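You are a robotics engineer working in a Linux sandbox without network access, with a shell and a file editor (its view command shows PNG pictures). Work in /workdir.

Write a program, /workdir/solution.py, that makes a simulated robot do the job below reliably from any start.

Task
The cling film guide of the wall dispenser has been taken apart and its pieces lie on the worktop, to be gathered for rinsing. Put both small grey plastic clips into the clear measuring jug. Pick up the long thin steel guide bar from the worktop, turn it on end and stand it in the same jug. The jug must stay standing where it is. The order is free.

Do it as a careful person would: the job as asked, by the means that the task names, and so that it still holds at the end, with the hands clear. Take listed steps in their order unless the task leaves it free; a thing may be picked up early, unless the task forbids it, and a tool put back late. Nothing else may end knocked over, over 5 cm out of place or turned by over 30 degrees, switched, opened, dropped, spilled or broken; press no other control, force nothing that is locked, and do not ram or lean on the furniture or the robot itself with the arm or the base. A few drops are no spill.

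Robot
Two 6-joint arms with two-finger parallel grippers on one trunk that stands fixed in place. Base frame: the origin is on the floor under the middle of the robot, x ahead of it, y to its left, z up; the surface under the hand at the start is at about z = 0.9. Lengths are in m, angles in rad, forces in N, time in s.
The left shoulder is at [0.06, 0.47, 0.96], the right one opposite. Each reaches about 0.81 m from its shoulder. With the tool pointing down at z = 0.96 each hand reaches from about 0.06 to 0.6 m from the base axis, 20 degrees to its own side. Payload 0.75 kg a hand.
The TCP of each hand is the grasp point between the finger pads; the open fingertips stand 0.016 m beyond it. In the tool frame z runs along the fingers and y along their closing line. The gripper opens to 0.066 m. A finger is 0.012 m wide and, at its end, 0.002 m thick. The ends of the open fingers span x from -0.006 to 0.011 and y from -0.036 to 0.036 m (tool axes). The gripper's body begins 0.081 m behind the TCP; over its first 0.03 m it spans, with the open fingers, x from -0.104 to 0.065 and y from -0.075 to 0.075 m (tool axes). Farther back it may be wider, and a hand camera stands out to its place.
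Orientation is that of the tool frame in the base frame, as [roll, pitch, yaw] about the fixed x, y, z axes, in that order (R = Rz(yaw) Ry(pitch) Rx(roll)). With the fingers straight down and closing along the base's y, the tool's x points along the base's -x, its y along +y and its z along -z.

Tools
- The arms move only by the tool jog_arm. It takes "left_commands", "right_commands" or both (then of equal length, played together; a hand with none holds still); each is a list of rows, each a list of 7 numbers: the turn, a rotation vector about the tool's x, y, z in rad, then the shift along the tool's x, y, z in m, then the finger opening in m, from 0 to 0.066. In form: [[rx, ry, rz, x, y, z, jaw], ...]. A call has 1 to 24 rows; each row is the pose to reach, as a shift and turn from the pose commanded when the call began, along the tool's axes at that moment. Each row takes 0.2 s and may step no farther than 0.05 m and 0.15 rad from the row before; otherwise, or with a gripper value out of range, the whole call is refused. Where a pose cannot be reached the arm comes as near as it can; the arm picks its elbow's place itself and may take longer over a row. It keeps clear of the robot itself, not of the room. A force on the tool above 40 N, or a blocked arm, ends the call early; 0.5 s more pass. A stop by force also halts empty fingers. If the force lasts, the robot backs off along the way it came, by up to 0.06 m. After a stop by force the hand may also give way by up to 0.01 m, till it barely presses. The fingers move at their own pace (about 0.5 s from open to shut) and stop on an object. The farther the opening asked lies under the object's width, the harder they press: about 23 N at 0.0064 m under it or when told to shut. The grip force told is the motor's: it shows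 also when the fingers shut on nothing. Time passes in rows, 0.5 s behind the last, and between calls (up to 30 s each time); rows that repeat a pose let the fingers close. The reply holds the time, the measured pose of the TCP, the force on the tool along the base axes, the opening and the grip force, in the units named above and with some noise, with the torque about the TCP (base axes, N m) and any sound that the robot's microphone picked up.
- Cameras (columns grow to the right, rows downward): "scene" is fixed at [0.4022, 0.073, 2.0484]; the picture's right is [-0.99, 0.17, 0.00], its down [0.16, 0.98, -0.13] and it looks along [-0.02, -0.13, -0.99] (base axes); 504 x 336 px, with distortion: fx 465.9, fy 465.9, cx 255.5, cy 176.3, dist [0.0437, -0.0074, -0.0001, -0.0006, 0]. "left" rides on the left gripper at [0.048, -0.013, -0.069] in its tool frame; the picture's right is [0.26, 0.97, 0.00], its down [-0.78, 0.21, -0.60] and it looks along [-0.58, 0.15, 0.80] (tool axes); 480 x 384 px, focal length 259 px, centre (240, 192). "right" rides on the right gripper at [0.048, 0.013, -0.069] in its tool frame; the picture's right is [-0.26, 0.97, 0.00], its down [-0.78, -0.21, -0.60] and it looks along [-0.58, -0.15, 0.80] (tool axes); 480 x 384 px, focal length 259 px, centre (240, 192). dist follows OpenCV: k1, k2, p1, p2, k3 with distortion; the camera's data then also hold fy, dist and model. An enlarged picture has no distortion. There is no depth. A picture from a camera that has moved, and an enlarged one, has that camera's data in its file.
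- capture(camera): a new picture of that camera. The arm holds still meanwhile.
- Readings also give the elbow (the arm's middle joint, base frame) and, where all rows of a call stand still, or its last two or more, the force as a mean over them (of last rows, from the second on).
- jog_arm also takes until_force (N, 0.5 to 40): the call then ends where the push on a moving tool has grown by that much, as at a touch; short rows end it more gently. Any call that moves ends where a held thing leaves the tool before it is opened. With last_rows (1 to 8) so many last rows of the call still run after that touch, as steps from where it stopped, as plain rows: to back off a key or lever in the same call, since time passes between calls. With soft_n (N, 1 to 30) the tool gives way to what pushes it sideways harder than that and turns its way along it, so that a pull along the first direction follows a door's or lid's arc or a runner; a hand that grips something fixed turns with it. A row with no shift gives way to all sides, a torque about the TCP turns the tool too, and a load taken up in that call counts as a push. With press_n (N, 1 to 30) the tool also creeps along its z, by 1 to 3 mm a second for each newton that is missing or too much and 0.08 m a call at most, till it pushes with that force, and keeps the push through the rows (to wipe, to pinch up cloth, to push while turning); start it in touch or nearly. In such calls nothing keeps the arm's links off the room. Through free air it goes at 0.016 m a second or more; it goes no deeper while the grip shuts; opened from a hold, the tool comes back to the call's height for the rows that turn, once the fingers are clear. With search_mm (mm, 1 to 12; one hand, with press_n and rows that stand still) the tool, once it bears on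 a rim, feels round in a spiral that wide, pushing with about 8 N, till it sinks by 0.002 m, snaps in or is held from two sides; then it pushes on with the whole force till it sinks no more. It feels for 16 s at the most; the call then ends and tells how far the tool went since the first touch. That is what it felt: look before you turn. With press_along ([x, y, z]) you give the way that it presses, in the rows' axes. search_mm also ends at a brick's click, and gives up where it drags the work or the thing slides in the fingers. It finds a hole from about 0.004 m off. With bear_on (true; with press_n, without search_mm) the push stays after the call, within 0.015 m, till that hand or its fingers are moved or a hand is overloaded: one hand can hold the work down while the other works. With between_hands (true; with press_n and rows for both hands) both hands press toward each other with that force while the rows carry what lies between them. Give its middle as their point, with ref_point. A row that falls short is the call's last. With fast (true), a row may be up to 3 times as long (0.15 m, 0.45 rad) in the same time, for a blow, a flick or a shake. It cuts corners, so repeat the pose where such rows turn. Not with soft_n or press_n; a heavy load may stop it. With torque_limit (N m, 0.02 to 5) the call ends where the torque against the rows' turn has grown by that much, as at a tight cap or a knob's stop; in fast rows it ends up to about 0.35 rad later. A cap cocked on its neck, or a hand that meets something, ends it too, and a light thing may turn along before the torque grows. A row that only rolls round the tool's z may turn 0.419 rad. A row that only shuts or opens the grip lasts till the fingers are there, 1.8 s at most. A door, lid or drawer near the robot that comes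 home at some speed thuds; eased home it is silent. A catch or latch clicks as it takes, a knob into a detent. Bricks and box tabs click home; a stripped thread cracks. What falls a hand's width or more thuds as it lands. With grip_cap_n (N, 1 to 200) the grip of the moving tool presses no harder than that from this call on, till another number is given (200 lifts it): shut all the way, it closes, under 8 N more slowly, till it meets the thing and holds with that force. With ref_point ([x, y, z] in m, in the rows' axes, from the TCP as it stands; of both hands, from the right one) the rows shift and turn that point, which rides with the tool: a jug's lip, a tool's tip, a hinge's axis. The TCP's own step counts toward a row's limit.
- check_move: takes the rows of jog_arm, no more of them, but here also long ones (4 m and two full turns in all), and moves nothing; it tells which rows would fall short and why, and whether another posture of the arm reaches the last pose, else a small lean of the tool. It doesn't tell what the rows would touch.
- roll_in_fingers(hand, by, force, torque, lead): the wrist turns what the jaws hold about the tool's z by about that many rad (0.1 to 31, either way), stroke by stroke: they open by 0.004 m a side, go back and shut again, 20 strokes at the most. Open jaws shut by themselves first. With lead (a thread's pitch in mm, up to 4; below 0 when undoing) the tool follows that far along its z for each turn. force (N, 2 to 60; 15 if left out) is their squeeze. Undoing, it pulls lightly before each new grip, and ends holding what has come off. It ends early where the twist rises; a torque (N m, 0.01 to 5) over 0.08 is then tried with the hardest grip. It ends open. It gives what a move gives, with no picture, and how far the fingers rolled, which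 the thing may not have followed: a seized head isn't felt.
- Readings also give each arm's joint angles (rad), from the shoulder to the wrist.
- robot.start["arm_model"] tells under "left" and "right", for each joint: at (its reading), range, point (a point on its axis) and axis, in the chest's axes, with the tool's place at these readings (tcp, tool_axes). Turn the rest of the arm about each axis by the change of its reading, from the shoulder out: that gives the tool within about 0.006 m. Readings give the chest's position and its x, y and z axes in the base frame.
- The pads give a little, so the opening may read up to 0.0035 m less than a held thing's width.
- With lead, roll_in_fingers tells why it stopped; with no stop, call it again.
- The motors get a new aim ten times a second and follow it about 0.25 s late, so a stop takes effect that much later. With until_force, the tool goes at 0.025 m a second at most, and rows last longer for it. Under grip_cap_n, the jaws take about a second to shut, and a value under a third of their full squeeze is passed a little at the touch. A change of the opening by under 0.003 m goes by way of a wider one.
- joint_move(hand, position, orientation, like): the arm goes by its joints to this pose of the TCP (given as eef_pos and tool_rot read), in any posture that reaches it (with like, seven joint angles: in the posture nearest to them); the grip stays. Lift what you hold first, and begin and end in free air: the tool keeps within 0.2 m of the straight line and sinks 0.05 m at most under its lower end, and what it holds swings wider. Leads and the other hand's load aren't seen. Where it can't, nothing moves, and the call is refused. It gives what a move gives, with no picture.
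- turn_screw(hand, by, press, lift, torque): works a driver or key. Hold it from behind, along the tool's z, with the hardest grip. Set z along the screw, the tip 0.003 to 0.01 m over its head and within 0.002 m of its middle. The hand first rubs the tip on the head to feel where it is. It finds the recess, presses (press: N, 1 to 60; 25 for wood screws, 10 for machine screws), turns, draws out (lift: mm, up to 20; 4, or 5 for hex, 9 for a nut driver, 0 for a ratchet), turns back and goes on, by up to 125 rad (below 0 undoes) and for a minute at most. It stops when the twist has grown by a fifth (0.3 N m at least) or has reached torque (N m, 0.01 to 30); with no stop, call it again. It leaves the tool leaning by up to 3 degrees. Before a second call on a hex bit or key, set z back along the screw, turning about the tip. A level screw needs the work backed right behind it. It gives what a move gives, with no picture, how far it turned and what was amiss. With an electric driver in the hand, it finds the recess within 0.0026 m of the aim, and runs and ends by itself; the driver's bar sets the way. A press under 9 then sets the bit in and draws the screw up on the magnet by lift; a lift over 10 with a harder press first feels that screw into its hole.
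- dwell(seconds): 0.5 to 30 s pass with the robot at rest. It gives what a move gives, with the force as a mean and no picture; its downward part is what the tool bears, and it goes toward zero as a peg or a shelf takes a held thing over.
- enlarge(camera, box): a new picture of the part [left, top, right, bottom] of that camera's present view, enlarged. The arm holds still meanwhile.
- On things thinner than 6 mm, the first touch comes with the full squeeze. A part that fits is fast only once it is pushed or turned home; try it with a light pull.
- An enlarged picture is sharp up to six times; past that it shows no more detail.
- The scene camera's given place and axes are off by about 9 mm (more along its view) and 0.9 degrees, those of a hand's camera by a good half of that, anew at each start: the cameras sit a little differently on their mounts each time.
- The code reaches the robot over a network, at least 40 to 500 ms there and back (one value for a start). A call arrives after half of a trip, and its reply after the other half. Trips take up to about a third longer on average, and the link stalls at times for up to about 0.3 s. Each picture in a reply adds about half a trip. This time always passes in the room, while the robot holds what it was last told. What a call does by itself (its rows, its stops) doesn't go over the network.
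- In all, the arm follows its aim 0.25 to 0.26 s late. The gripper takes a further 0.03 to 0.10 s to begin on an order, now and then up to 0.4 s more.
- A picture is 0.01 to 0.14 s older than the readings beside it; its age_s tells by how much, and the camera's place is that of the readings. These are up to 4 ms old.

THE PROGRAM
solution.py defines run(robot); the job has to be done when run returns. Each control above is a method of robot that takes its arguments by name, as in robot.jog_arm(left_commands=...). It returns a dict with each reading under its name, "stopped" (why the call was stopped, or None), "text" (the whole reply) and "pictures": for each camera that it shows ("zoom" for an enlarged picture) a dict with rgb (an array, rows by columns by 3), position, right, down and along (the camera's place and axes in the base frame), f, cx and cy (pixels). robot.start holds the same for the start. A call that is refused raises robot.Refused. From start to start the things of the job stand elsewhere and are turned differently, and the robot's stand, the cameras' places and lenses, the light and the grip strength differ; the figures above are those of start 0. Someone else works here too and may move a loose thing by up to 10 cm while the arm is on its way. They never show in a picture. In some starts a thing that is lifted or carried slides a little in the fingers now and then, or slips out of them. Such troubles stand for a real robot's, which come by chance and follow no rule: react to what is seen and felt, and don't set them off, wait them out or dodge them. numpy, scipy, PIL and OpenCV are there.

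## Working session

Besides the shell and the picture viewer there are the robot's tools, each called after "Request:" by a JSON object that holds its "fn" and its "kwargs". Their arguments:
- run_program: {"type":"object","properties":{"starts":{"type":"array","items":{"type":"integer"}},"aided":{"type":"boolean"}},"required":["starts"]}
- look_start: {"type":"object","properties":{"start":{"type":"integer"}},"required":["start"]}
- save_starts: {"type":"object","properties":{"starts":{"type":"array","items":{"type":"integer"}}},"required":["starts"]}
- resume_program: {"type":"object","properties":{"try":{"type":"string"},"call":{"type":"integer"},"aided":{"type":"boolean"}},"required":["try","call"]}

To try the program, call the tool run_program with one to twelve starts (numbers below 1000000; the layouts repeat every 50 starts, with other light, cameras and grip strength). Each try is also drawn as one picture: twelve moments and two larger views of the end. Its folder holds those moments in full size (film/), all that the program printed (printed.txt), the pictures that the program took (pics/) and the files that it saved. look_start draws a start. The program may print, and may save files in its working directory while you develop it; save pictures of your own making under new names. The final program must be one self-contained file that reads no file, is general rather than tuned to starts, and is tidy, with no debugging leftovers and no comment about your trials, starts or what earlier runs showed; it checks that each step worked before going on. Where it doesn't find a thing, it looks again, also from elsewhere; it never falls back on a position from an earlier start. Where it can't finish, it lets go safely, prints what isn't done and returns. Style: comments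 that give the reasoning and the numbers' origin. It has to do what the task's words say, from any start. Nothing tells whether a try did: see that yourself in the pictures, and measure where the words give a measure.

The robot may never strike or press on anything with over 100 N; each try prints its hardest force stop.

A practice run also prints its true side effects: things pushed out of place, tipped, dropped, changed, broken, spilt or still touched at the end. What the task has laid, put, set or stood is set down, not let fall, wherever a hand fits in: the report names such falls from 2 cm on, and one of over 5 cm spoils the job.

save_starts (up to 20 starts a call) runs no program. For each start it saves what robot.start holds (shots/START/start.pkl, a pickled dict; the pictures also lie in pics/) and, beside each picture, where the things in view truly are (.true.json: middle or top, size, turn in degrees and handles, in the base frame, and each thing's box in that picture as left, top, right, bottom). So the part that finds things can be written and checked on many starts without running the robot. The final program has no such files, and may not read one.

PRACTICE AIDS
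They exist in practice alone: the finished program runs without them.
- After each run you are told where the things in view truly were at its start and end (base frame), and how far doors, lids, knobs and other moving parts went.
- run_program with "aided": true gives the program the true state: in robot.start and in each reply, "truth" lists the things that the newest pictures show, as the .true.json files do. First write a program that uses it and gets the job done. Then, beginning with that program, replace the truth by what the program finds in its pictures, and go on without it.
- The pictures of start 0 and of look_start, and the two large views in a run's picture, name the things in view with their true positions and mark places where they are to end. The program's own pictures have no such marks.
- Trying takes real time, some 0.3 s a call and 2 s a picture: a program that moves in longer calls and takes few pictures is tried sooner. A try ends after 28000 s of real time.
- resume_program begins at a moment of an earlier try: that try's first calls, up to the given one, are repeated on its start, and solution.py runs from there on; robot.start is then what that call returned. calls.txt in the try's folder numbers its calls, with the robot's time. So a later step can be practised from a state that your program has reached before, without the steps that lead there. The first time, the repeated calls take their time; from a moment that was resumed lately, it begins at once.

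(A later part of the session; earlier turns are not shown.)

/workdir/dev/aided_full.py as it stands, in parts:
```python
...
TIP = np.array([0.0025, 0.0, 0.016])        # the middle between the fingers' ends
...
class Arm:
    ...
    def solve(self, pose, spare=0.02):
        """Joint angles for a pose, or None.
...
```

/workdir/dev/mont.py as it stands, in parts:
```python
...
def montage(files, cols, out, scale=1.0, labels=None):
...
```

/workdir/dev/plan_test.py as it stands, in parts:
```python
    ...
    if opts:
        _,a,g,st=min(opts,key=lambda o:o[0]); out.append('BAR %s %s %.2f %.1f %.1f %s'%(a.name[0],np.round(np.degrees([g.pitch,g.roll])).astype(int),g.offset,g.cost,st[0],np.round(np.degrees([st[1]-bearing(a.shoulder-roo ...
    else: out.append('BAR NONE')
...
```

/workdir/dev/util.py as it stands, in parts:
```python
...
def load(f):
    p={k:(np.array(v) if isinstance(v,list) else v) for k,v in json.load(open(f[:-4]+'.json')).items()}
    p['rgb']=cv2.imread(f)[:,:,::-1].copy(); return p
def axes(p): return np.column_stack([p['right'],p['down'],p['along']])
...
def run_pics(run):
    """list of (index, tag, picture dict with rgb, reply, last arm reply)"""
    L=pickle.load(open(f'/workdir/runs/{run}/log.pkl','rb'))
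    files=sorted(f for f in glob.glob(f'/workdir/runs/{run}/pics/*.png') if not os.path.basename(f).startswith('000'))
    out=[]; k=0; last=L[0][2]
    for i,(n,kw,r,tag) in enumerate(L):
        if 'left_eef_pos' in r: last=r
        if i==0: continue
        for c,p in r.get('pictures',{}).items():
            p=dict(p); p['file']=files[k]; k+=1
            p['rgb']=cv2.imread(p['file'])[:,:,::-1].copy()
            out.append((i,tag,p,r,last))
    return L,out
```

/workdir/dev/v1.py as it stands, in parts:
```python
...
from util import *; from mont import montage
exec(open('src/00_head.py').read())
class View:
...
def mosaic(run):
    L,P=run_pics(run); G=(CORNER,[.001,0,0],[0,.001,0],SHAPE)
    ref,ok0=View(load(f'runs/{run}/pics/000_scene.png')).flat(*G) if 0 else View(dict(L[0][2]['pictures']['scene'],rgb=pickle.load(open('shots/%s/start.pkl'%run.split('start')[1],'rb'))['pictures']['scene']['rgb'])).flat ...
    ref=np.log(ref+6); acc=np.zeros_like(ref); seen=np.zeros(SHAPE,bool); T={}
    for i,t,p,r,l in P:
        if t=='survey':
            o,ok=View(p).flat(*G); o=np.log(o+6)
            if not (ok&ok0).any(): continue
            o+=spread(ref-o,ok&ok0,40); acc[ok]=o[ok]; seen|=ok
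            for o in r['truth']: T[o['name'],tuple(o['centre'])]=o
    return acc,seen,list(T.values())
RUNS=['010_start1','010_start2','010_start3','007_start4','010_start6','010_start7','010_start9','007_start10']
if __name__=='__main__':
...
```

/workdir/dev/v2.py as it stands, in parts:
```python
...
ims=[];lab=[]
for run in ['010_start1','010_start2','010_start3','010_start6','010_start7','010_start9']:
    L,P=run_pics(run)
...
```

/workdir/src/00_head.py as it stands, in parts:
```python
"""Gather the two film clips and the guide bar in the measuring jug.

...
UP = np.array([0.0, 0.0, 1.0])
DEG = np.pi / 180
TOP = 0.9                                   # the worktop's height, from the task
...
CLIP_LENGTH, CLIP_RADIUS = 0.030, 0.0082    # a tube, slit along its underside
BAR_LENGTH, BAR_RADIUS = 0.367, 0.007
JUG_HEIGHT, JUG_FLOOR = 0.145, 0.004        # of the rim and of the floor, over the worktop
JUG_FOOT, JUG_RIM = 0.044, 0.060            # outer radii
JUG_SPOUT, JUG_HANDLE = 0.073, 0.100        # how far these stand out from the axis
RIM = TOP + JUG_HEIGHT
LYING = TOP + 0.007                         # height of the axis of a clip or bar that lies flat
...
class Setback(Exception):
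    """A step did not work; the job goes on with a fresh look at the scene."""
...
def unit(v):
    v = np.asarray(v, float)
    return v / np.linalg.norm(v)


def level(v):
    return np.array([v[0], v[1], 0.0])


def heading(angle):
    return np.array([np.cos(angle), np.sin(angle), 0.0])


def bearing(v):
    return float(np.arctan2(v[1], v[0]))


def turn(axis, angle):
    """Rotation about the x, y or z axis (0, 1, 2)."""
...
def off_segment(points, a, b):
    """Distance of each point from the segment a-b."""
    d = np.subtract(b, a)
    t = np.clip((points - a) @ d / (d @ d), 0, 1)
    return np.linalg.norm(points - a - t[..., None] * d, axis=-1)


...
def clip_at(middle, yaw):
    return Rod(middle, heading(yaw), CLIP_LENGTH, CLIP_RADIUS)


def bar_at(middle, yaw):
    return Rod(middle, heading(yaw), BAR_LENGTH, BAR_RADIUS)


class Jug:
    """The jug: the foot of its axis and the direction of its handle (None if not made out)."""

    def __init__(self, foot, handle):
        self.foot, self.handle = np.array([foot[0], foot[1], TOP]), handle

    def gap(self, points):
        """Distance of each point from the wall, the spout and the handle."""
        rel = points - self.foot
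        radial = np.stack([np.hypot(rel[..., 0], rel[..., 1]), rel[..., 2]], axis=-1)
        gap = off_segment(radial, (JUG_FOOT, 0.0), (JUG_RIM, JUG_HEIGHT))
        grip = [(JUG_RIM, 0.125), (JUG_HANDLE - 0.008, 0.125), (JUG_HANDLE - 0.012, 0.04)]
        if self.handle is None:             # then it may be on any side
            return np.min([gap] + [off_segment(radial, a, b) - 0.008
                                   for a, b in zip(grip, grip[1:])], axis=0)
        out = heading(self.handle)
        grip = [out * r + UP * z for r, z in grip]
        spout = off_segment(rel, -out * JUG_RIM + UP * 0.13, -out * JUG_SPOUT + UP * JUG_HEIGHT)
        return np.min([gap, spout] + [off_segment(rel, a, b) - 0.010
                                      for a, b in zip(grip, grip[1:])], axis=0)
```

```bash
cd /workdir && python - <<'EOF'
s=open('src/00_head.py').read()
a=s.index('class Jug:')
s=s[:a]+'''class Jug:
    """The jug: the foot of its axis, and the directions in which its handle may point."""

    def __init__(self, foot, handles):
        self.foot, self.handles = np.array([foot[0], foot[1], TOP]), np.array(handles)

    def gap(self, points):
        """Distance of each point from the wall, the handle and the spout opposite it."""
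        rel = points - self.foot
        out, around = np.hypot(rel[:, 0], rel[:, 1]), np.arctan2(rel[:, 1], rel[:, 0])
        gaps = [off_segment(np.column_stack([out, rel[:, 2]]), (JUG_FOOT, 0.0), (JUG_RIM, JUG_HEIGHT))]
        facing = np.cos(around[:, None] - self.handles)
        for cosine, line, half_width in ((facing.max(axis=1), HANDLE, 0.01), (-facing.min(axis=1), SPOUT, 0.0)):
            local = np.column_stack([out * cosine, out * np.sqrt(1 - cosine ** 2), rel[:, 2]])
            gaps += [off_segment(local, a, b) - half_width for a, b in zip(line, line[1:])]
        return np.min(gaps, axis=0)
'''
s=s.replace('''JUG_SPOUT, JUG_HANDLE = 0.073, 0.100        # how far these stand out from the axis
''','''JUG_RING = 0.0407                           # radius of the dark line round its floor
HANDLE = np.array([[0.060, 0, 0.125], [0.092, 0, 0.125], [0.092, 0, 0.045]])    # middle lines,
SPOUT = np.array([[0.060, 0, 0.130], [0.073, 0, 0.145]])                        # from the foot
CLUTTER = TOP + 0.07                        # the top of the bowls, boxes and fruit round about
''')
open('src/00_head.py','w').write(s)
EOF
cat > src/30_vision.py <<'EOF'


# ---------------------------------------------------------------- seeing

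def blur(picture, sigma):
    return cv2.GaussianBlur(picture.astype(np.float32), (0, 0), sigma)


def disc(radius):
    return cv2.getStructuringElement(cv2.MORPH_ELLIPSE, (2 * radius + 1, 2 * radius + 1))


def grown(mask, radius):
    return cv2.dilate(mask.astype(np.uint8), disc(radius)) > 0


def thick(mask, radius):
    """The parts of a mask that a disc of this radius fits in."""
    return cv2.morphologyEx(mask.astype(np.uint8), cv2.MORPH_OPEN, disc(radius)) > 0


def shrunk(picture, times):
    return cv2.resize(picture.astype(np.float32), None, fx=1 / times, fy=1 / times,
                      interpolation=cv2.INTER_AREA)


def spread(colours, known, sigma):
    """A smooth field through the known pixels, carried on over the others."""
    total = cv2.resize(blur(shrunk(np.dstack([colours * known[..., None], known]), 4), sigma / 4),
                       known.shape[::-1])
    return total[..., :3] / (total[..., 3:] + 1e-6)


def cast(points, eye, height):
    """Where the rays from the eye through the points meet a level plane."""
    return eye + (points - eye) * (height - eye[2]) / (points[..., 2:] - eye[2])


def circle(radius, height, count=24):
    return np.array([heading(a) * radius + UP * height for a in np.arange(count) * 2 * np.pi / count])


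class View:
    """A picture without distortion, and the camera that took it."""

    def __init__(self, picture):
        # As logarithms, brightness and colour cast are mere offsets; the 6 calms the grain in black.
        self.light = np.log(picture["rgb"].astype(np.float32) + 6)
        self.eye = np.array(picture["position"], float)
        self.axes = np.column_stack([picture["right"], picture["down"], picture["along"]])
        self.lens = np.array([[picture["f"], 0, picture["cx"] - 0.5],
                              [0, picture["f"], picture["cy"] - 0.5], [0, 0, 1]])

    def pixels(self, points):
        seen = (points - self.eye) @ self.axes @ self.lens.T
        return seen[..., :2] / seen[..., 2:]

    def ray(self, pixel):
        return unit(self.axes @ np.linalg.solve(self.lens, [pixel[0], pixel[1], 1.0]))

    def flat(self, corner, shape):
        """The picture laid on the level plane through `corner`, and which part of that it covers."""
        warp = self.lens @ self.axes.T @ np.column_stack([[0, MM, 0], [MM, 0, 0], corner - self.eye])
        how = dict(M=warp, dsize=shape[::-1], flags=cv2.INTER_LINEAR | cv2.WARP_INVERSE_MAP)
        ahead = warp[2, 0] * np.arange(shape[1]) + warp[2, 1] * np.arange(shape[0])[:, None] + warp[2, 2] > 0
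        seen = cv2.warpPerspective(np.ones(self.light.shape[:2], np.float32), **how) > 0.5
        return cv2.warpPerspective(self.light, borderMode=cv2.BORDER_REPLICATE, **how), seen & ahead

    def fingertip(self, expected, way, radius):
        """The pixel of a black finger that lies farthest along `way` near the expected one.

        Returns None where the black runs on to the edge of the search, as before a dark ground.
        """
        grey = self.light.mean(axis=2)
        parts, count = ndimage.label(thick(grey < np.percentile(grey, 80) - 0.7, 1))
        rows, columns = np.nonzero((np.bincount(parts.ravel())[parts] > 3000) & (parts > 0))
        off = np.column_stack([columns, rows]) - expected
        off = off[np.linalg.norm(off, axis=1) < radius]
        if len(off) == 0:
            return None
        ahead = off @ unit(way)
        tip = off[ahead > ahead.max() - 1].mean(axis=0)
        return expected + tip + unit(way) if np.linalg.norm(tip) < 0.85 * radius else None


class Chart:
    """Views from one place, laid flat at the height of lying things, a pixel to the millimetre.

    Rows run along x and columns along y.  Each pixel is told as its difference from the bare
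    worktop there: `shade` in brightness, `blue` and `green` in tint (0.1 is a tenth).
    """

    def __init__(self, views, low, high):
        self.corner, self.eye = np.array([low[0], low[1], LYING]), views[0].eye
        shape = tuple(4 * int(round((high[i] - low[i]) / MM / 4)) for i in (0, 1))
        whole, self.seen = views[0].flat(self.corner, shape)
        light = whole.copy()
        for view in views[1:]:              # enlarged parts: each has an exposure of its own
            part, seen = view.flat(self.corner, shape)
            light[seen] = (part + spread(whole - part, seen & self.seen, 40))[seen]
        if not self.seen.any():
            raise Setback("the camera does not see the worktop")

        # The worktop is the commonest bright colour; then it is followed into light and shadow.
        smooth, colours = blur(light, 1.5), light[self.seen][::7]
        grey = colours.mean(axis=1)
        worktop = np.median(colours[grey >= np.percentile(grey, 85) - 0.5], axis=0)
        for shade, tint, sigma in ((0.45, 0.13, 40), (0.12, 0.05, 30)):
            off = smooth - worktop
            bare = self.seen & (np.abs(off.mean(axis=2)) < shade) & (np.ptp(off, axis=2) < tint)
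            worktop = worktop + spread(light - worktop, bare, sigma)
        self.shade = blur((light - worktop).mean(axis=2), 0.7)
        red, green, blue = cv2.split(blur(light - worktop, 1.0))
        self.blue, self.green = blue - (red + green) / 2, green - (red + blue) / 2
        # The robot is black, under half as bright as the worktop; nothing shows behind it.
        self.open = self.seen & ~grown(thick(self.shade < -0.75, 5) | ~self.seen, 3)

    def spot(self, pixels):
        return self.corner + np.insert(np.asarray(pixels, float) * MM, 2, 0, axis=-1)

    def pixels(self, points):
        return (cast(points, self.eye, LYING) - self.corner)[..., :2] / MM

    def read(self, layer, points):
        return ndimage.map_coordinates(layer.astype(np.float32), np.moveaxis(self.pixels(points), -1, 0), order=1)

    def covered(self, points):
        """Mask of what a convex thing with these points hides."""
        mask = np.zeros(self.seen.shape, np.uint8)
        cv2.fillConvexPoly(mask, cv2.convexHull(self.pixels(points)[:, ::-1].round().astype(np.int32)), 1)
        return mask > 0

    # ---- clips

    def clip_mask(self):
        """The clips' grey plastic is 0.1 bluer than the worktop, the blue crockery far more so."""
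        return thick(self.seen & (self.blue > 0.05) & (self.shade > -0.75) & ~grown(thick(self.blue > 0.3, 1), 5), 2)

    def clips(self):
        """The clips in view, the surest first."""
        parts, _ = ndimage.label(self.clip_mask())
        found = []
        for index, box in enumerate(ndimage.find_objects(parts), 1):
            box = tuple(slice(max(0, side.start - 12), side.stop + 12) for side in box)
            part, blue = parts[box] == index, self.blue[box]
            around = grown(part, 10) & ~grown(part, 4) & self.open[box] & (parts[box] == 0)
            # A clip covers 480 pixels when it lies, 200 on end; a bluish shadow has no clear edge.
            if not 130 < part.sum() < 1500 or around.sum() < 50:
                continue
            contrast = np.median(blue[part]) - np.median(blue[around])
            if contrast < 0.055:
                continue
            points = self.spot(np.argwhere(part) + [box[0].start, box[1].start])
            clip, misfit = self.fit_clip(points)
            if misfit < 0.0035 and part.sum() < 800:
                found.append((misfit + 0.02 * abs(contrast - 0.095), clip))
            elif part.sum() > 650:          # two that touch
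                rel = points - points.mean(axis=0)
                side = rel @ np.linalg.svd(rel, full_matrices=False)[2][0] > 0
                halves = [self.fit_clip(points[half]) for half in (side, ~side)]
                found += [(misfit + 0.002, clip) for clip, misfit in halves if misfit < 0.0035]
        return [clip for _, clip in sorted(found, key=lambda item: item[0])]

    def fit_clip(self, points):
        """The lying clip whose outline reaches as far as these points all round, and the misfit."""
        ways, middle = circle(1.0, 0.0), points.mean(axis=0)
        tube = np.vstack([circle(CLIP_RADIUS, end * CLIP_LENGTH / 2) for end in (-1, 1)])[:, ::-1]
        tube[:, 2] = np.maximum(tube[:, 2], TOP - LYING)
        reach, fits = (points @ ways.T).max(axis=0), []
        for yaw in np.arange(0, 180, 3) * DEG:
            miss = reach - (cast(middle + tube @ turn(2, yaw).T, self.eye, LYING) @ ways.T).max(axis=0)
            shift = 2 * miss @ ways / len(ways)
            rest = miss - ways @ shift
            fits.append((rest.std() + 0.3 * abs(rest.mean()), yaw, shift))
        misfit, yaw, shift = min(fits, key=lambda fit: fit[0])
        return clip_at(middle + shift, yaw), misfit

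    # ---- jug

    def jug(self):
        """The jug, by the thin dark ring round its floor, or None.

        The ring is 0.2 darker than its sides, the worktop's speckles far less; a whole ring
        scores 0.12, and nothing else over 0.05.  Round fruit has an edge as well, but is coloured.
        """
        line = np.minimum(cv2.morphologyEx(self.shade, cv2.MORPH_BLACKHAT, disc(3)), 0.15) * self.open
        off = np.abs(np.hypot(*np.mgrid[-50:51, -50:51]) - JUG_RING / MM)
        on, beside = np.exp(-off ** 2 / 2), np.exp(-(off - 4.5) ** 2 / 2)
        score = cv2.filter2D(line, -1, on / on.sum() - beside / beside.sum())
        score *= cv2.blur(np.float32(np.hypot(self.blue, self.green) > 0.25), (61, 61)) < 0.2
        best = np.unravel_index(score.argmax(), score.shape)
        shown = self.read(self.open, self.spot(best) + circle(JUG_RING, 0.0)).mean()
        if score[best] < max(0.035, 0.06 * shown):
            return None
        foot = level(cast(self.spot(best), self.eye, TOP + JUG_FLOOR / 2)) + TOP * UP
        return Jug(foot, self.handles(foot))

    def behind_jug(self, foot):
        return self.covered(foot + np.vstack([circle(JUG_FOOT, 0.0), circle(JUG_RIM, JUG_HEIGHT)]))

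    def handles(self, foot):
        """The directions in which the handle may point: its clear plastic is 0.012 greener than
        what lies beside it.  Where it would be hidden, the picture speaks neither for nor against.
        """
        plain = self.open & ~grown(self.behind_jug(foot), 4) & (np.abs(self.green) < 0.03)
        line = np.vstack([np.linspace(a, b, 12) for a, b in zip(HANDLE, HANDLE[1:])])
        angles = np.arange(0, 360, 6) * DEG
        points = np.array([[foot + line @ turn(2, angle + side * DEG).T for side in (0, -20, 20)]
                           for angle in angles])
        shown, green = self.read(plain, points) > 0.99, self.read(blur(self.green, 2), points)
        beside = (green * shown)[:, 1:].sum(axis=1) / np.maximum(1, shown[:, 1:].sum(axis=1))
        votes = (np.clip(green[:, 0] - beside, 0, 0.01) - 0.004) * shown[:, 0]
        score = votes.sum(axis=1)
        return angles[score > score.max() - 0.025]

    # ---- bar

    def band(self, yaws, length, ends, step, near=None):
        """The best place for a streaky band as wide as the bar: its score, middle and yaw.

        Steel mirrors the room as streaks along its length.  With the gradient's angle doubled,
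        both sides of a streak add up, while the worktop's speckles cancel.  Streaks beside the
        band (the foil roll, the drawers' handles) count against it, and with `ends` also those
        that run on past it (the worktop's edge).  `step` is the search's grid in pixels.
        """
        slope = (cv2.Sobel(self.shade, -1, 0, 1) + 1j * cv2.Sobel(self.shade, -1, 1, 0)) / 8
        size = np.abs(slope) + 1e-9
        streaks = np.minimum(size / 0.05, 1) * (slope / size) ** 2 * self.open
        cosine, sine = shrunk(streaks.real, step), shrunk(streaks.imag, step)
        half = int((length / 2 + 0.045) / MM / step)
        x, y = np.mgrid[-half:half + 1, -half:half + 1] * MM * step
        allowed = True if near is None else shrunk(near, step) > 0.5
        best = -1.0, None, None
        for yaw in yaws:
            along, across = np.abs(x * np.cos(yaw) + y * np.sin(yaw)), np.abs(y * np.cos(yaw) - x * np.sin(yaw))
            strip = np.clip((0.011 - across) / 0.006, 0, 1)
            inside, past = strip * (along < length / 2), strip * (np.abs(along - length / 2 - 0.022) < 0.02)
            beside = (np.abs(across - 0.023) < 0.007) & (along < length / 2)
            kernel = (inside - ends * past) / inside.sum() - 1.5 * beside / beside.sum()
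            score = cv2.filter2D(-cosine * np.cos(2 * yaw) - sine * np.sin(2 * yaw), -1, kernel,
                                 borderType=cv2.BORDER_CONSTANT) * allowed
            at = np.unravel_index(score.argmax(), score.shape)
            if score[at] > best[0]:
                best = score[at], self.spot((np.array(at) + 0.5) * step - 0.5), yaw
        return best

    def bar(self):
        """The bar, if it lies in view; then it scores 0.45 or more."""
        score, middle, yaw = self.band(np.arange(0, 180, 1.5) * DEG, BAR_LENGTH, 2.0, 2)
        return bar_at(middle, yaw) if score > 0.3 else None
EOF
sed -i 's/^DEG = np.pi \/ 180/DEG, MM = np.pi \/ 180, 0.001/' src/00_head.py
cat > dev/lib.py <<'EOF'
import sys,time; sys.path.insert(0,'/workdir/dev')
from util import *; from mont import montage
for f in sorted(glob.glob('/workdir/src/[0-9]*.py')): exec(compile(open(f).read(),f,'exec'))
def parse(T):
    jug=bar=None; clips=[]
    for o in T:
        y=np.radians(o.get('yaw',0)); c=np.array(o['centre'])
        if o['name']=='measuring jug': jug=Jug(c-0.0137*heading(y),[y])
        if o['name']=='guide bar': bar=bar_at(c,y)
        if o['name']=='film clip': clips.append(clip_at(c+0.0038*heading(y-np.pi/2),y))
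    return jug,bar,clips
def dang(a,b,p=180): return (np.degrees(a-b)+p/2)%p-p/2
def mm(v): return np.round(1000*np.array(v)).astype(int).tolist()
RUNS=['010_start1','010_start2','010_start3','007_start4','010_start6','010_start7','010_start9','007_start10']
def old_chart(run):
    L,P=run_pics(run); V=[View(pickle.load(open('shots/%s/start.pkl'%run.split('start')[1],'rb'))['pictures']['scene'])]; T={}
    for i,t,p,r,l in P:
        if t=='survey':
            V.append(View(p))
            for o in r['truth']: T[o['name'],tuple(o['centre'])]=o
    return Chart(V,(0.14,-0.56),(0.9,0.56)),parse(T.values())
def report(ch,T):
    jug,bar,clips=T; j=ch.jug(); s,m,y=ch.band(np.arange(0,180,1.5)*DEG,BAR_LENGTH,2.0,2); C=ch.clips()
    out='jug '+(str(mm(j.foot-jug.foot)[:2])+' h %s n%d'%(np.round([dang(j.handles,jug.handles[0],360).min(),dang(j.handles,jug.handles[0],360).max()]),len(j.handles)) if j and jug else 'NONE')
    out+=' bar %.2f %s %.1f'%(s,mm(m-bar.middle)[:2],dang(y,bearing(bar.axis))) if bar else ' nobar %.2f'%s
    for c in C:
        t=min(clips,key=lambda k:np.linalg.norm(k.middle-c.middle)); out+=' clip %s %.0f'%(mm(c.middle-t.middle)[:2],dang(bearing(c.axis),bearing(t.axis)))
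    return out+('' if len(C)==len(clips) else '  <<<<< %d of %d'%(len(C),len(clips)))
EOF
cat > dev/v5.py <<'EOF'
exec(open('dev/lib.py').read())
for run in RUNS:
    t=time.time(); ch,T=old_chart(run); t1=time.time(); print(run,report(ch,T),'%.1f %.1f'%(t1-t,time.time()-t1))
EOF
python dev/v5.py
```

```text
010_start1 jug [8, 10] h [-2.  4.] n2 bar 0.42 [14, 9] 0.0 clip [6, 10] -3 clip [8, 13] 0 clip [419, -151] -45 clip [323, -265] -6 clip [290, -241] -39  <<<<< 5 of 2 1.5 2.9
010_start2 jug [12, 1] h [-5.  7.] n3 bar 0.50 [9, -2] 0.5 clip [7, 3] -1 clip [7, 1] -1 clip [412, -313] 50 clip [324, -437] 14  <<<<< 4 of 2 1.3 3.0
010_start3 jug [15, -2] h [-6.  0.] n2 bar 0.49 [19, -7] 1.0 clip [22, 1] 1 clip [19, -2] -2 1.4 3.1
007_start4 jug [-10, 8] h [-1.  5.] n2 bar 0.60 [-10, 3] 0.0 clip [-11, 8] 0 clip [-11, 8] -4 clip [440, -360] -31  <<<<< 3 of 2 1.2 2.2
010_start6 jug [-7, -1] h [-4.  2.] n2 bar 0.53 [-2, -6] 0.5 clip [-6, -5] 1 clip [-7, -3] -3 clip [331, -408] -41 clip [421, -288] -23  <<<<< 4 of 2 1.5 2.6
010_start7 jug [2, -6] h [-8. -2.] n2 bar 0.51 [-3, -8] 1.5 clip [3, -9] 4 clip [-1, -8] -1 clip [402, -162] -47  <<<<< 3 of 2 1.4 3.0
010_start9 jug [4, 6] h [-6.  0.] n2 bar 0.57 [8, 5] 0.0 clip [4, 7] -3 clip [3, 6] 1 1.3 3.1
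007_start10 jug [2, -15] h [-6.  0.] n2 bar 0.47 [5, -14] -1.5 clip [2, -13] -1 clip [4, -13] 0 1.0 3.1
```

```bash
cd /workdir && cat > dev/v6.py <<'EOF'
exec(open('dev/lib.py').read())
ims=[];lab=[]
for run in RUNS:
    ch,T=old_chart(run); M=ch.clip_mask(); parts,_=ndimage.label(M)
    for c in ch.clips():
        r,k=ch.pixels(c.middle).round().astype(int); b=(slice(max(r-40,0),r+40),slice(max(k-40,0),k+40))
        i=np.bincount(parts[b][25:55,25:55].ravel(),minlength=2)[1:].argmax()+1; part=parts[b]==i; ring=grown(part,10)&~grown(part,4)&ch.open[b]
        print(run,mm(c.middle)[:2],'area',part.sum(),'fit %.4f'%ch.fit_clip(ch.spot(np.argwhere(parts==i)))[1],'blue',np.percentile(ch.blue[b][part],[20,50,95]).round(3),'green %.3f'%np.median(ch.green[b][part]),'maxnear %.2f'%ch.blue[b][grown(part,8)&ch.open[b]].max(),'ring shade',np.percentile(ch.shade[b][ring],[10,50,90]).round(2))
        ims.append(np.stack([128+ch.blue[b]*700,128+M[b]*100,200+ch.shade[b]*200],-1).clip(0,255).astype('u1')); lab.append('')
montage(ims,9,'dev/m.png',2)
EOF
python dev/v6.py
```

```text
010_start1 [296, -202] area 477 fit 0.0009 blue [0.076 0.092 0.101] green -0.023 maxnear 0.10 ring shade [-0.17 -0.06 -0.01]
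010_start1 [321, 61] area 486 fit 0.0009 blue [0.075 0.091 0.103] green -0.022 maxnear 0.11 ring shade [-0.14 -0.06 -0.01]
010_start1 [709, -362] area 137 fit 0.0031 blue [0.083 0.133 0.212] green -0.029 maxnear 0.25 ring shade [-0.25 -0.19  0.1 ]
010_start1 [613, -477] area 206 fit 0.0032 blue [0.091 0.184 0.272] green -0.029 maxnear 0.29 ring shade [-0.07 -0.01  0.04]
010_start1 [580, -452] area 189 fit 0.0031 blue [0.095 0.195 0.328] green -0.029 maxnear 0.41 ring shade [-0.27 -0.1   0.  ]
010_start2 [332, 170] area 512 fit 0.0006 blue [0.081 0.101 0.124] green -0.020 maxnear 0.13 ring shade [-0.27 -0.03  0.05]
010_start2 [331, 59] area 504 fit 0.0008 blue [0.081 0.1   0.106] green -0.020 maxnear 0.11 ring shade [-0.29 -0.06  0.09]
010_start2 [736, -254] area 168 fit 0.0023 blue [0.09  0.154 0.279] green -0.034 maxnear 0.39 ring shade [-0.16 -0.09  0.08]
010_start2 [649, -378] area 171 fit 0.0025 blue [0.088 0.151 0.254] green -0.032 maxnear 0.37 ring shade [-0.39 -0.04  0.01]
010_start3 [266, -199] area 543 fit 0.0009 blue [0.089 0.1   0.12 ] green -0.020 maxnear 0.13 ring shade [-0.18 -0.08 -0.02]
010_start3 [296, -14] area 492 fit 0.0011 blue [0.083 0.096 0.112] green -0.020 maxnear 0.12 ring shade [-0.21 -0.06  0.03]
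007_start4 [221, 91] area 542 fit 0.0007 blue [0.087 0.095 0.104] green -0.019 maxnear 0.11 ring shade [-0.38 -0.09  0.  ]
007_start4 [223, 39] area 536 fit 0.0008 blue [0.085 0.092 0.108] green -0.019 maxnear 0.12 ring shade [-0.38 -0.06 -0.01]
007_start4 [674, -329] area 133 fit 0.0030 blue [0.074 0.126 0.178] green -0.029 maxnear 0.19 ring shade [-0.2 -0.1  0.2]
010_start6 [247, -126] area 507 fit 0.0006 blue [0.078 0.099 0.112] green -0.020 maxnear 0.11 ring shade [-0.07  0.01  0.11]
010_start6 [263, -56] area 507 fit 0.0009 blue [0.078 0.093 0.107] green -0.018 maxnear 0.11 ring shade [-0.1  -0.04  0.01]
010_start6 [584, -529] area 226 fit 0.0028 blue [0.086 0.155 0.254] green -0.028 maxnear 0.39 ring shade [-0.26 -0.04  0.05]
010_start6 [674, -410] area 262 fit 0.0030 blue [0.085 0.161 0.298] green -0.031 maxnear 0.41 ring shade [-0.3  -0.19  0.09]
010_start7 [279, -157] area 506 fit 0.0009 blue [0.078 0.097 0.104] green -0.018 maxnear 0.11 ring shade [-0.13 -0.06  0.03]
010_start7 [307, 180] area 487 fit 0.0010 blue [0.079 0.094 0.101] green -0.020 maxnear 0.10 ring shade [-0.24 -0.07  0.  ]
010_start7 [679, -310] area 272 fit 0.0028 blue [0.075 0.113 0.243] green -0.035 maxnear 0.38 ring shade [-0.17 -0.1   0.1 ]
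010_start9 [403, 106] area 484 fit 0.0009 blue [0.085 0.103 0.11 ] green -0.020 maxnear 0.11 ring shade [-0.19 -0.07  0.01]
010_start9 [273, -81] area 397 fit 0.0014 blue [0.064 0.071 0.109] green -0.024 maxnear 0.11 ring shade [-0.43 -0.08 -0.01]
007_start10 [450, -145] area 495 fit 0.0008 blue [0.076 0.09  0.112] green -0.019 maxnear 0.12 ring shade [-0.2  -0.08 -0.01]
007_start10 [319, 130] area 489 fit 0.0009 blue [0.069 0.097 0.116] green -0.021 maxnear 0.14 ring shade [-0.23 -0.08 -0.01]
```

```bash
cd /workdir && cat > dev/v7.py <<'EOF'
exec(open('dev/lib.py').read())
ims=[];lab=[]
for run in RUNS:
    ch,(jug,bar,clips)=old_chart(run); j=ch.jug(); C=[min(ch.clips(),key=lambda c:np.linalg.norm(c.middle-t.middle)) for t in clips]
    seen=np.array([j.foot]+[c.middle for c in C]); true=np.array([jug.foot]+[c.middle for c in clips])
    f=lambda x:np.concatenate([(cast(Rotation.from_rotvec(x).apply(seen-ch.eye)+ch.eye,ch.eye,.904)-true)[:,:2].ravel(),x*0.05])
    Rc=Rotation.from_rotvec(least_squares(f,np.zeros(3)).x).as_matrix()
    L,P=run_pics(run); out=[]
    for i,t,p,r,l in P:
        if t.split()[0] in('tip','overjug'):
            h=t.split()[1]; v=View(p); pos=np.array(l[h+'_eef_pos']); R=Rotation.from_euler('xyz',l[h+'_tool_rot']).as_matrix()
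            tip=pos+R@TIP; e=v.pixels(tip); way=e-v.pixels(tip-0.05*R[:,2]); sc=v.lens[0,0]/np.linalg.norm(tip-v.eye)
            q=v.fingertip(e,way,0.035*sc); ang=np.degrees(np.arccos(unit(tip-v.eye)@R[:,2]))
            if q is None: out.append('%s None'%t)
            else: out.append('%s raw%s arm%s a%.0f'%(t[:1]+h[0],mm(cast(v.eye+v.ray(q),v.eye,tip[2])-tip)[:2],mm(cast(v.eye+Rc@v.ray(q),v.eye,tip[2])-tip)[:2],ang))
            if t[0]=='o':
                im=p['rgb'][:,:,::-1].copy(); cv2.circle(im,tuple(e.round().astype(int).tolist()),2,(0,0,255),-1)
                if q is not None: cv2.circle(im,tuple(q.round().astype(int).tolist()),2,(0,255,0),-1)
                ims.append(im); lab.append(run+' %.0f'%ang)
    print(run,' | '.join(out))
montage(ims,4,'dev/m.png',0.9,lab)
EOF
python dev/v7.py
```

```text
010_start1 tl raw[1, 6] arm[-7, -3] a88 | tr raw[18, -1] arm[14, -8] a72 | overjug right None | overjug right None
010_start2 tl raw[13, 4] arm[6, 2] a73 | tr raw[3, 4] arm[-3, 3] a83 | ol raw[7, -8] arm[-1, -8] a29 | ol raw[5, -8] arm[-3, -9] a28
010_start3 tl raw[14, -3] arm[1, -1] a72 | tr raw[9, 14] arm[-5, 15] a82 | ol raw[24, -10] arm[11, -10] a37 | or raw[12, 5] arm[-1, 6] a74
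007_start4 tl raw[-7, 6] arm[2, 0] a75 | tr raw[-8, 10] arm[0, 4] a78
010_start6 tl raw[-17, -11] arm[-10, -9] a78 | tr raw[7, -6] arm[12, -5] a75 | or raw[-4, 7] arm[4, 7] a32 | or raw[-5, 7] arm[3, 7] a32
010_start7 tl raw[9, -2] arm[9, 4] a73 | tr raw[-4, 0] arm[-6, 6] a81 | ol raw[24, -1] arm[22, 4] a39 | or raw[-22, 24] arm[-23, 29] a29
010_start9 tl raw[-3, 0] arm[-5, -5] a71 | tr raw[-4, 12] arm[-7, 7] a80 | ol raw[-2, -6] arm[-5, -11] a42 | overjug right None
007_start10 tl raw[11, -1] arm[9, 10] a79 | tr raw[2, -9] arm[1, 2] a73
```

View /workdir/dev/m.png

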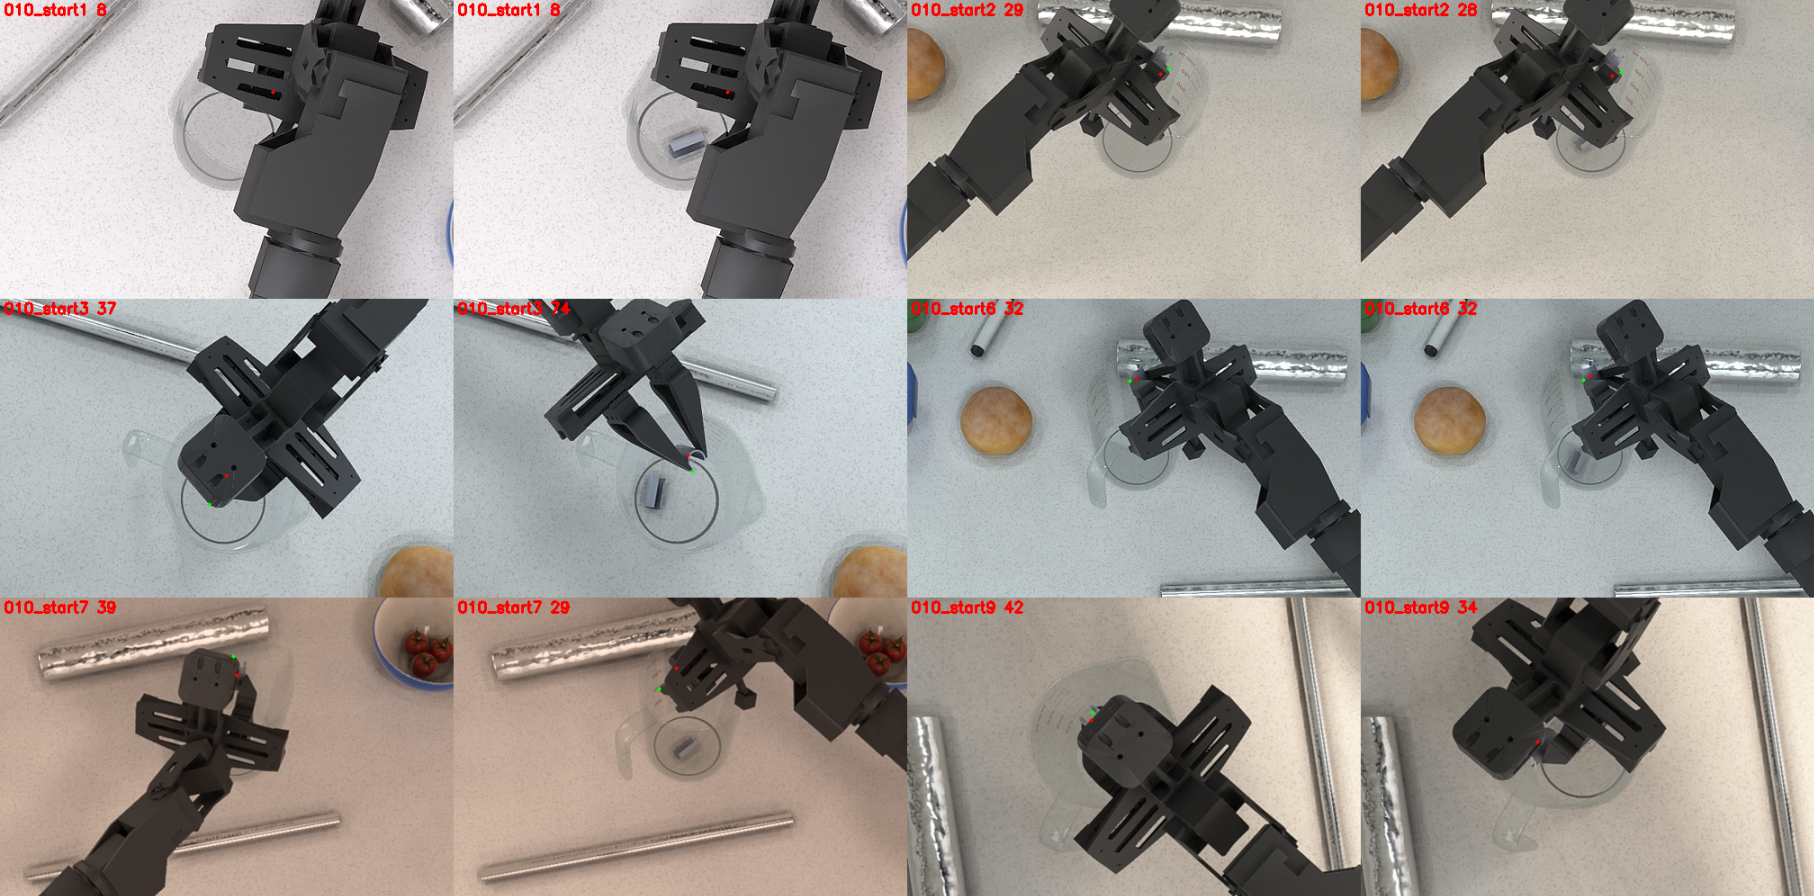

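```bash
cd /workdir && cat > dev/v8.py <<'EOF'
exec(open('dev/lib.py').read())
ims=[];lab=[]
for run in [r for r in RUNS if r[:3]=='010']:
    ch,(jug,bar,clips)=old_chart(run); j=ch.jug()
    L,P=run_pics(run); r0,c0=ch.pixels(j.foot+0.15*UP).astype(int); b=(slice(max(0,r0-220),r0+100),slice(c0-220,c0+220))
    for i,t,p,r,l in P:
        if t.split()[0] in('beside','over') and 'zoom' in p['file']:
            now=Chart([View(p)],(0.14,-0.56),(0.9,0.56)); d=(now.shade-ch.shade)*now.seen*ch.seen
            ims.append((128+d[b]*500).clip(0,255).astype('u1')[::-1,::-1,None].repeat(3,2)); lab.append(run[4:]+t)
montage(ims,4,'dev/m.png',1.05,lab)
EOF
python dev/v8.py
```

```text
(no output)
```

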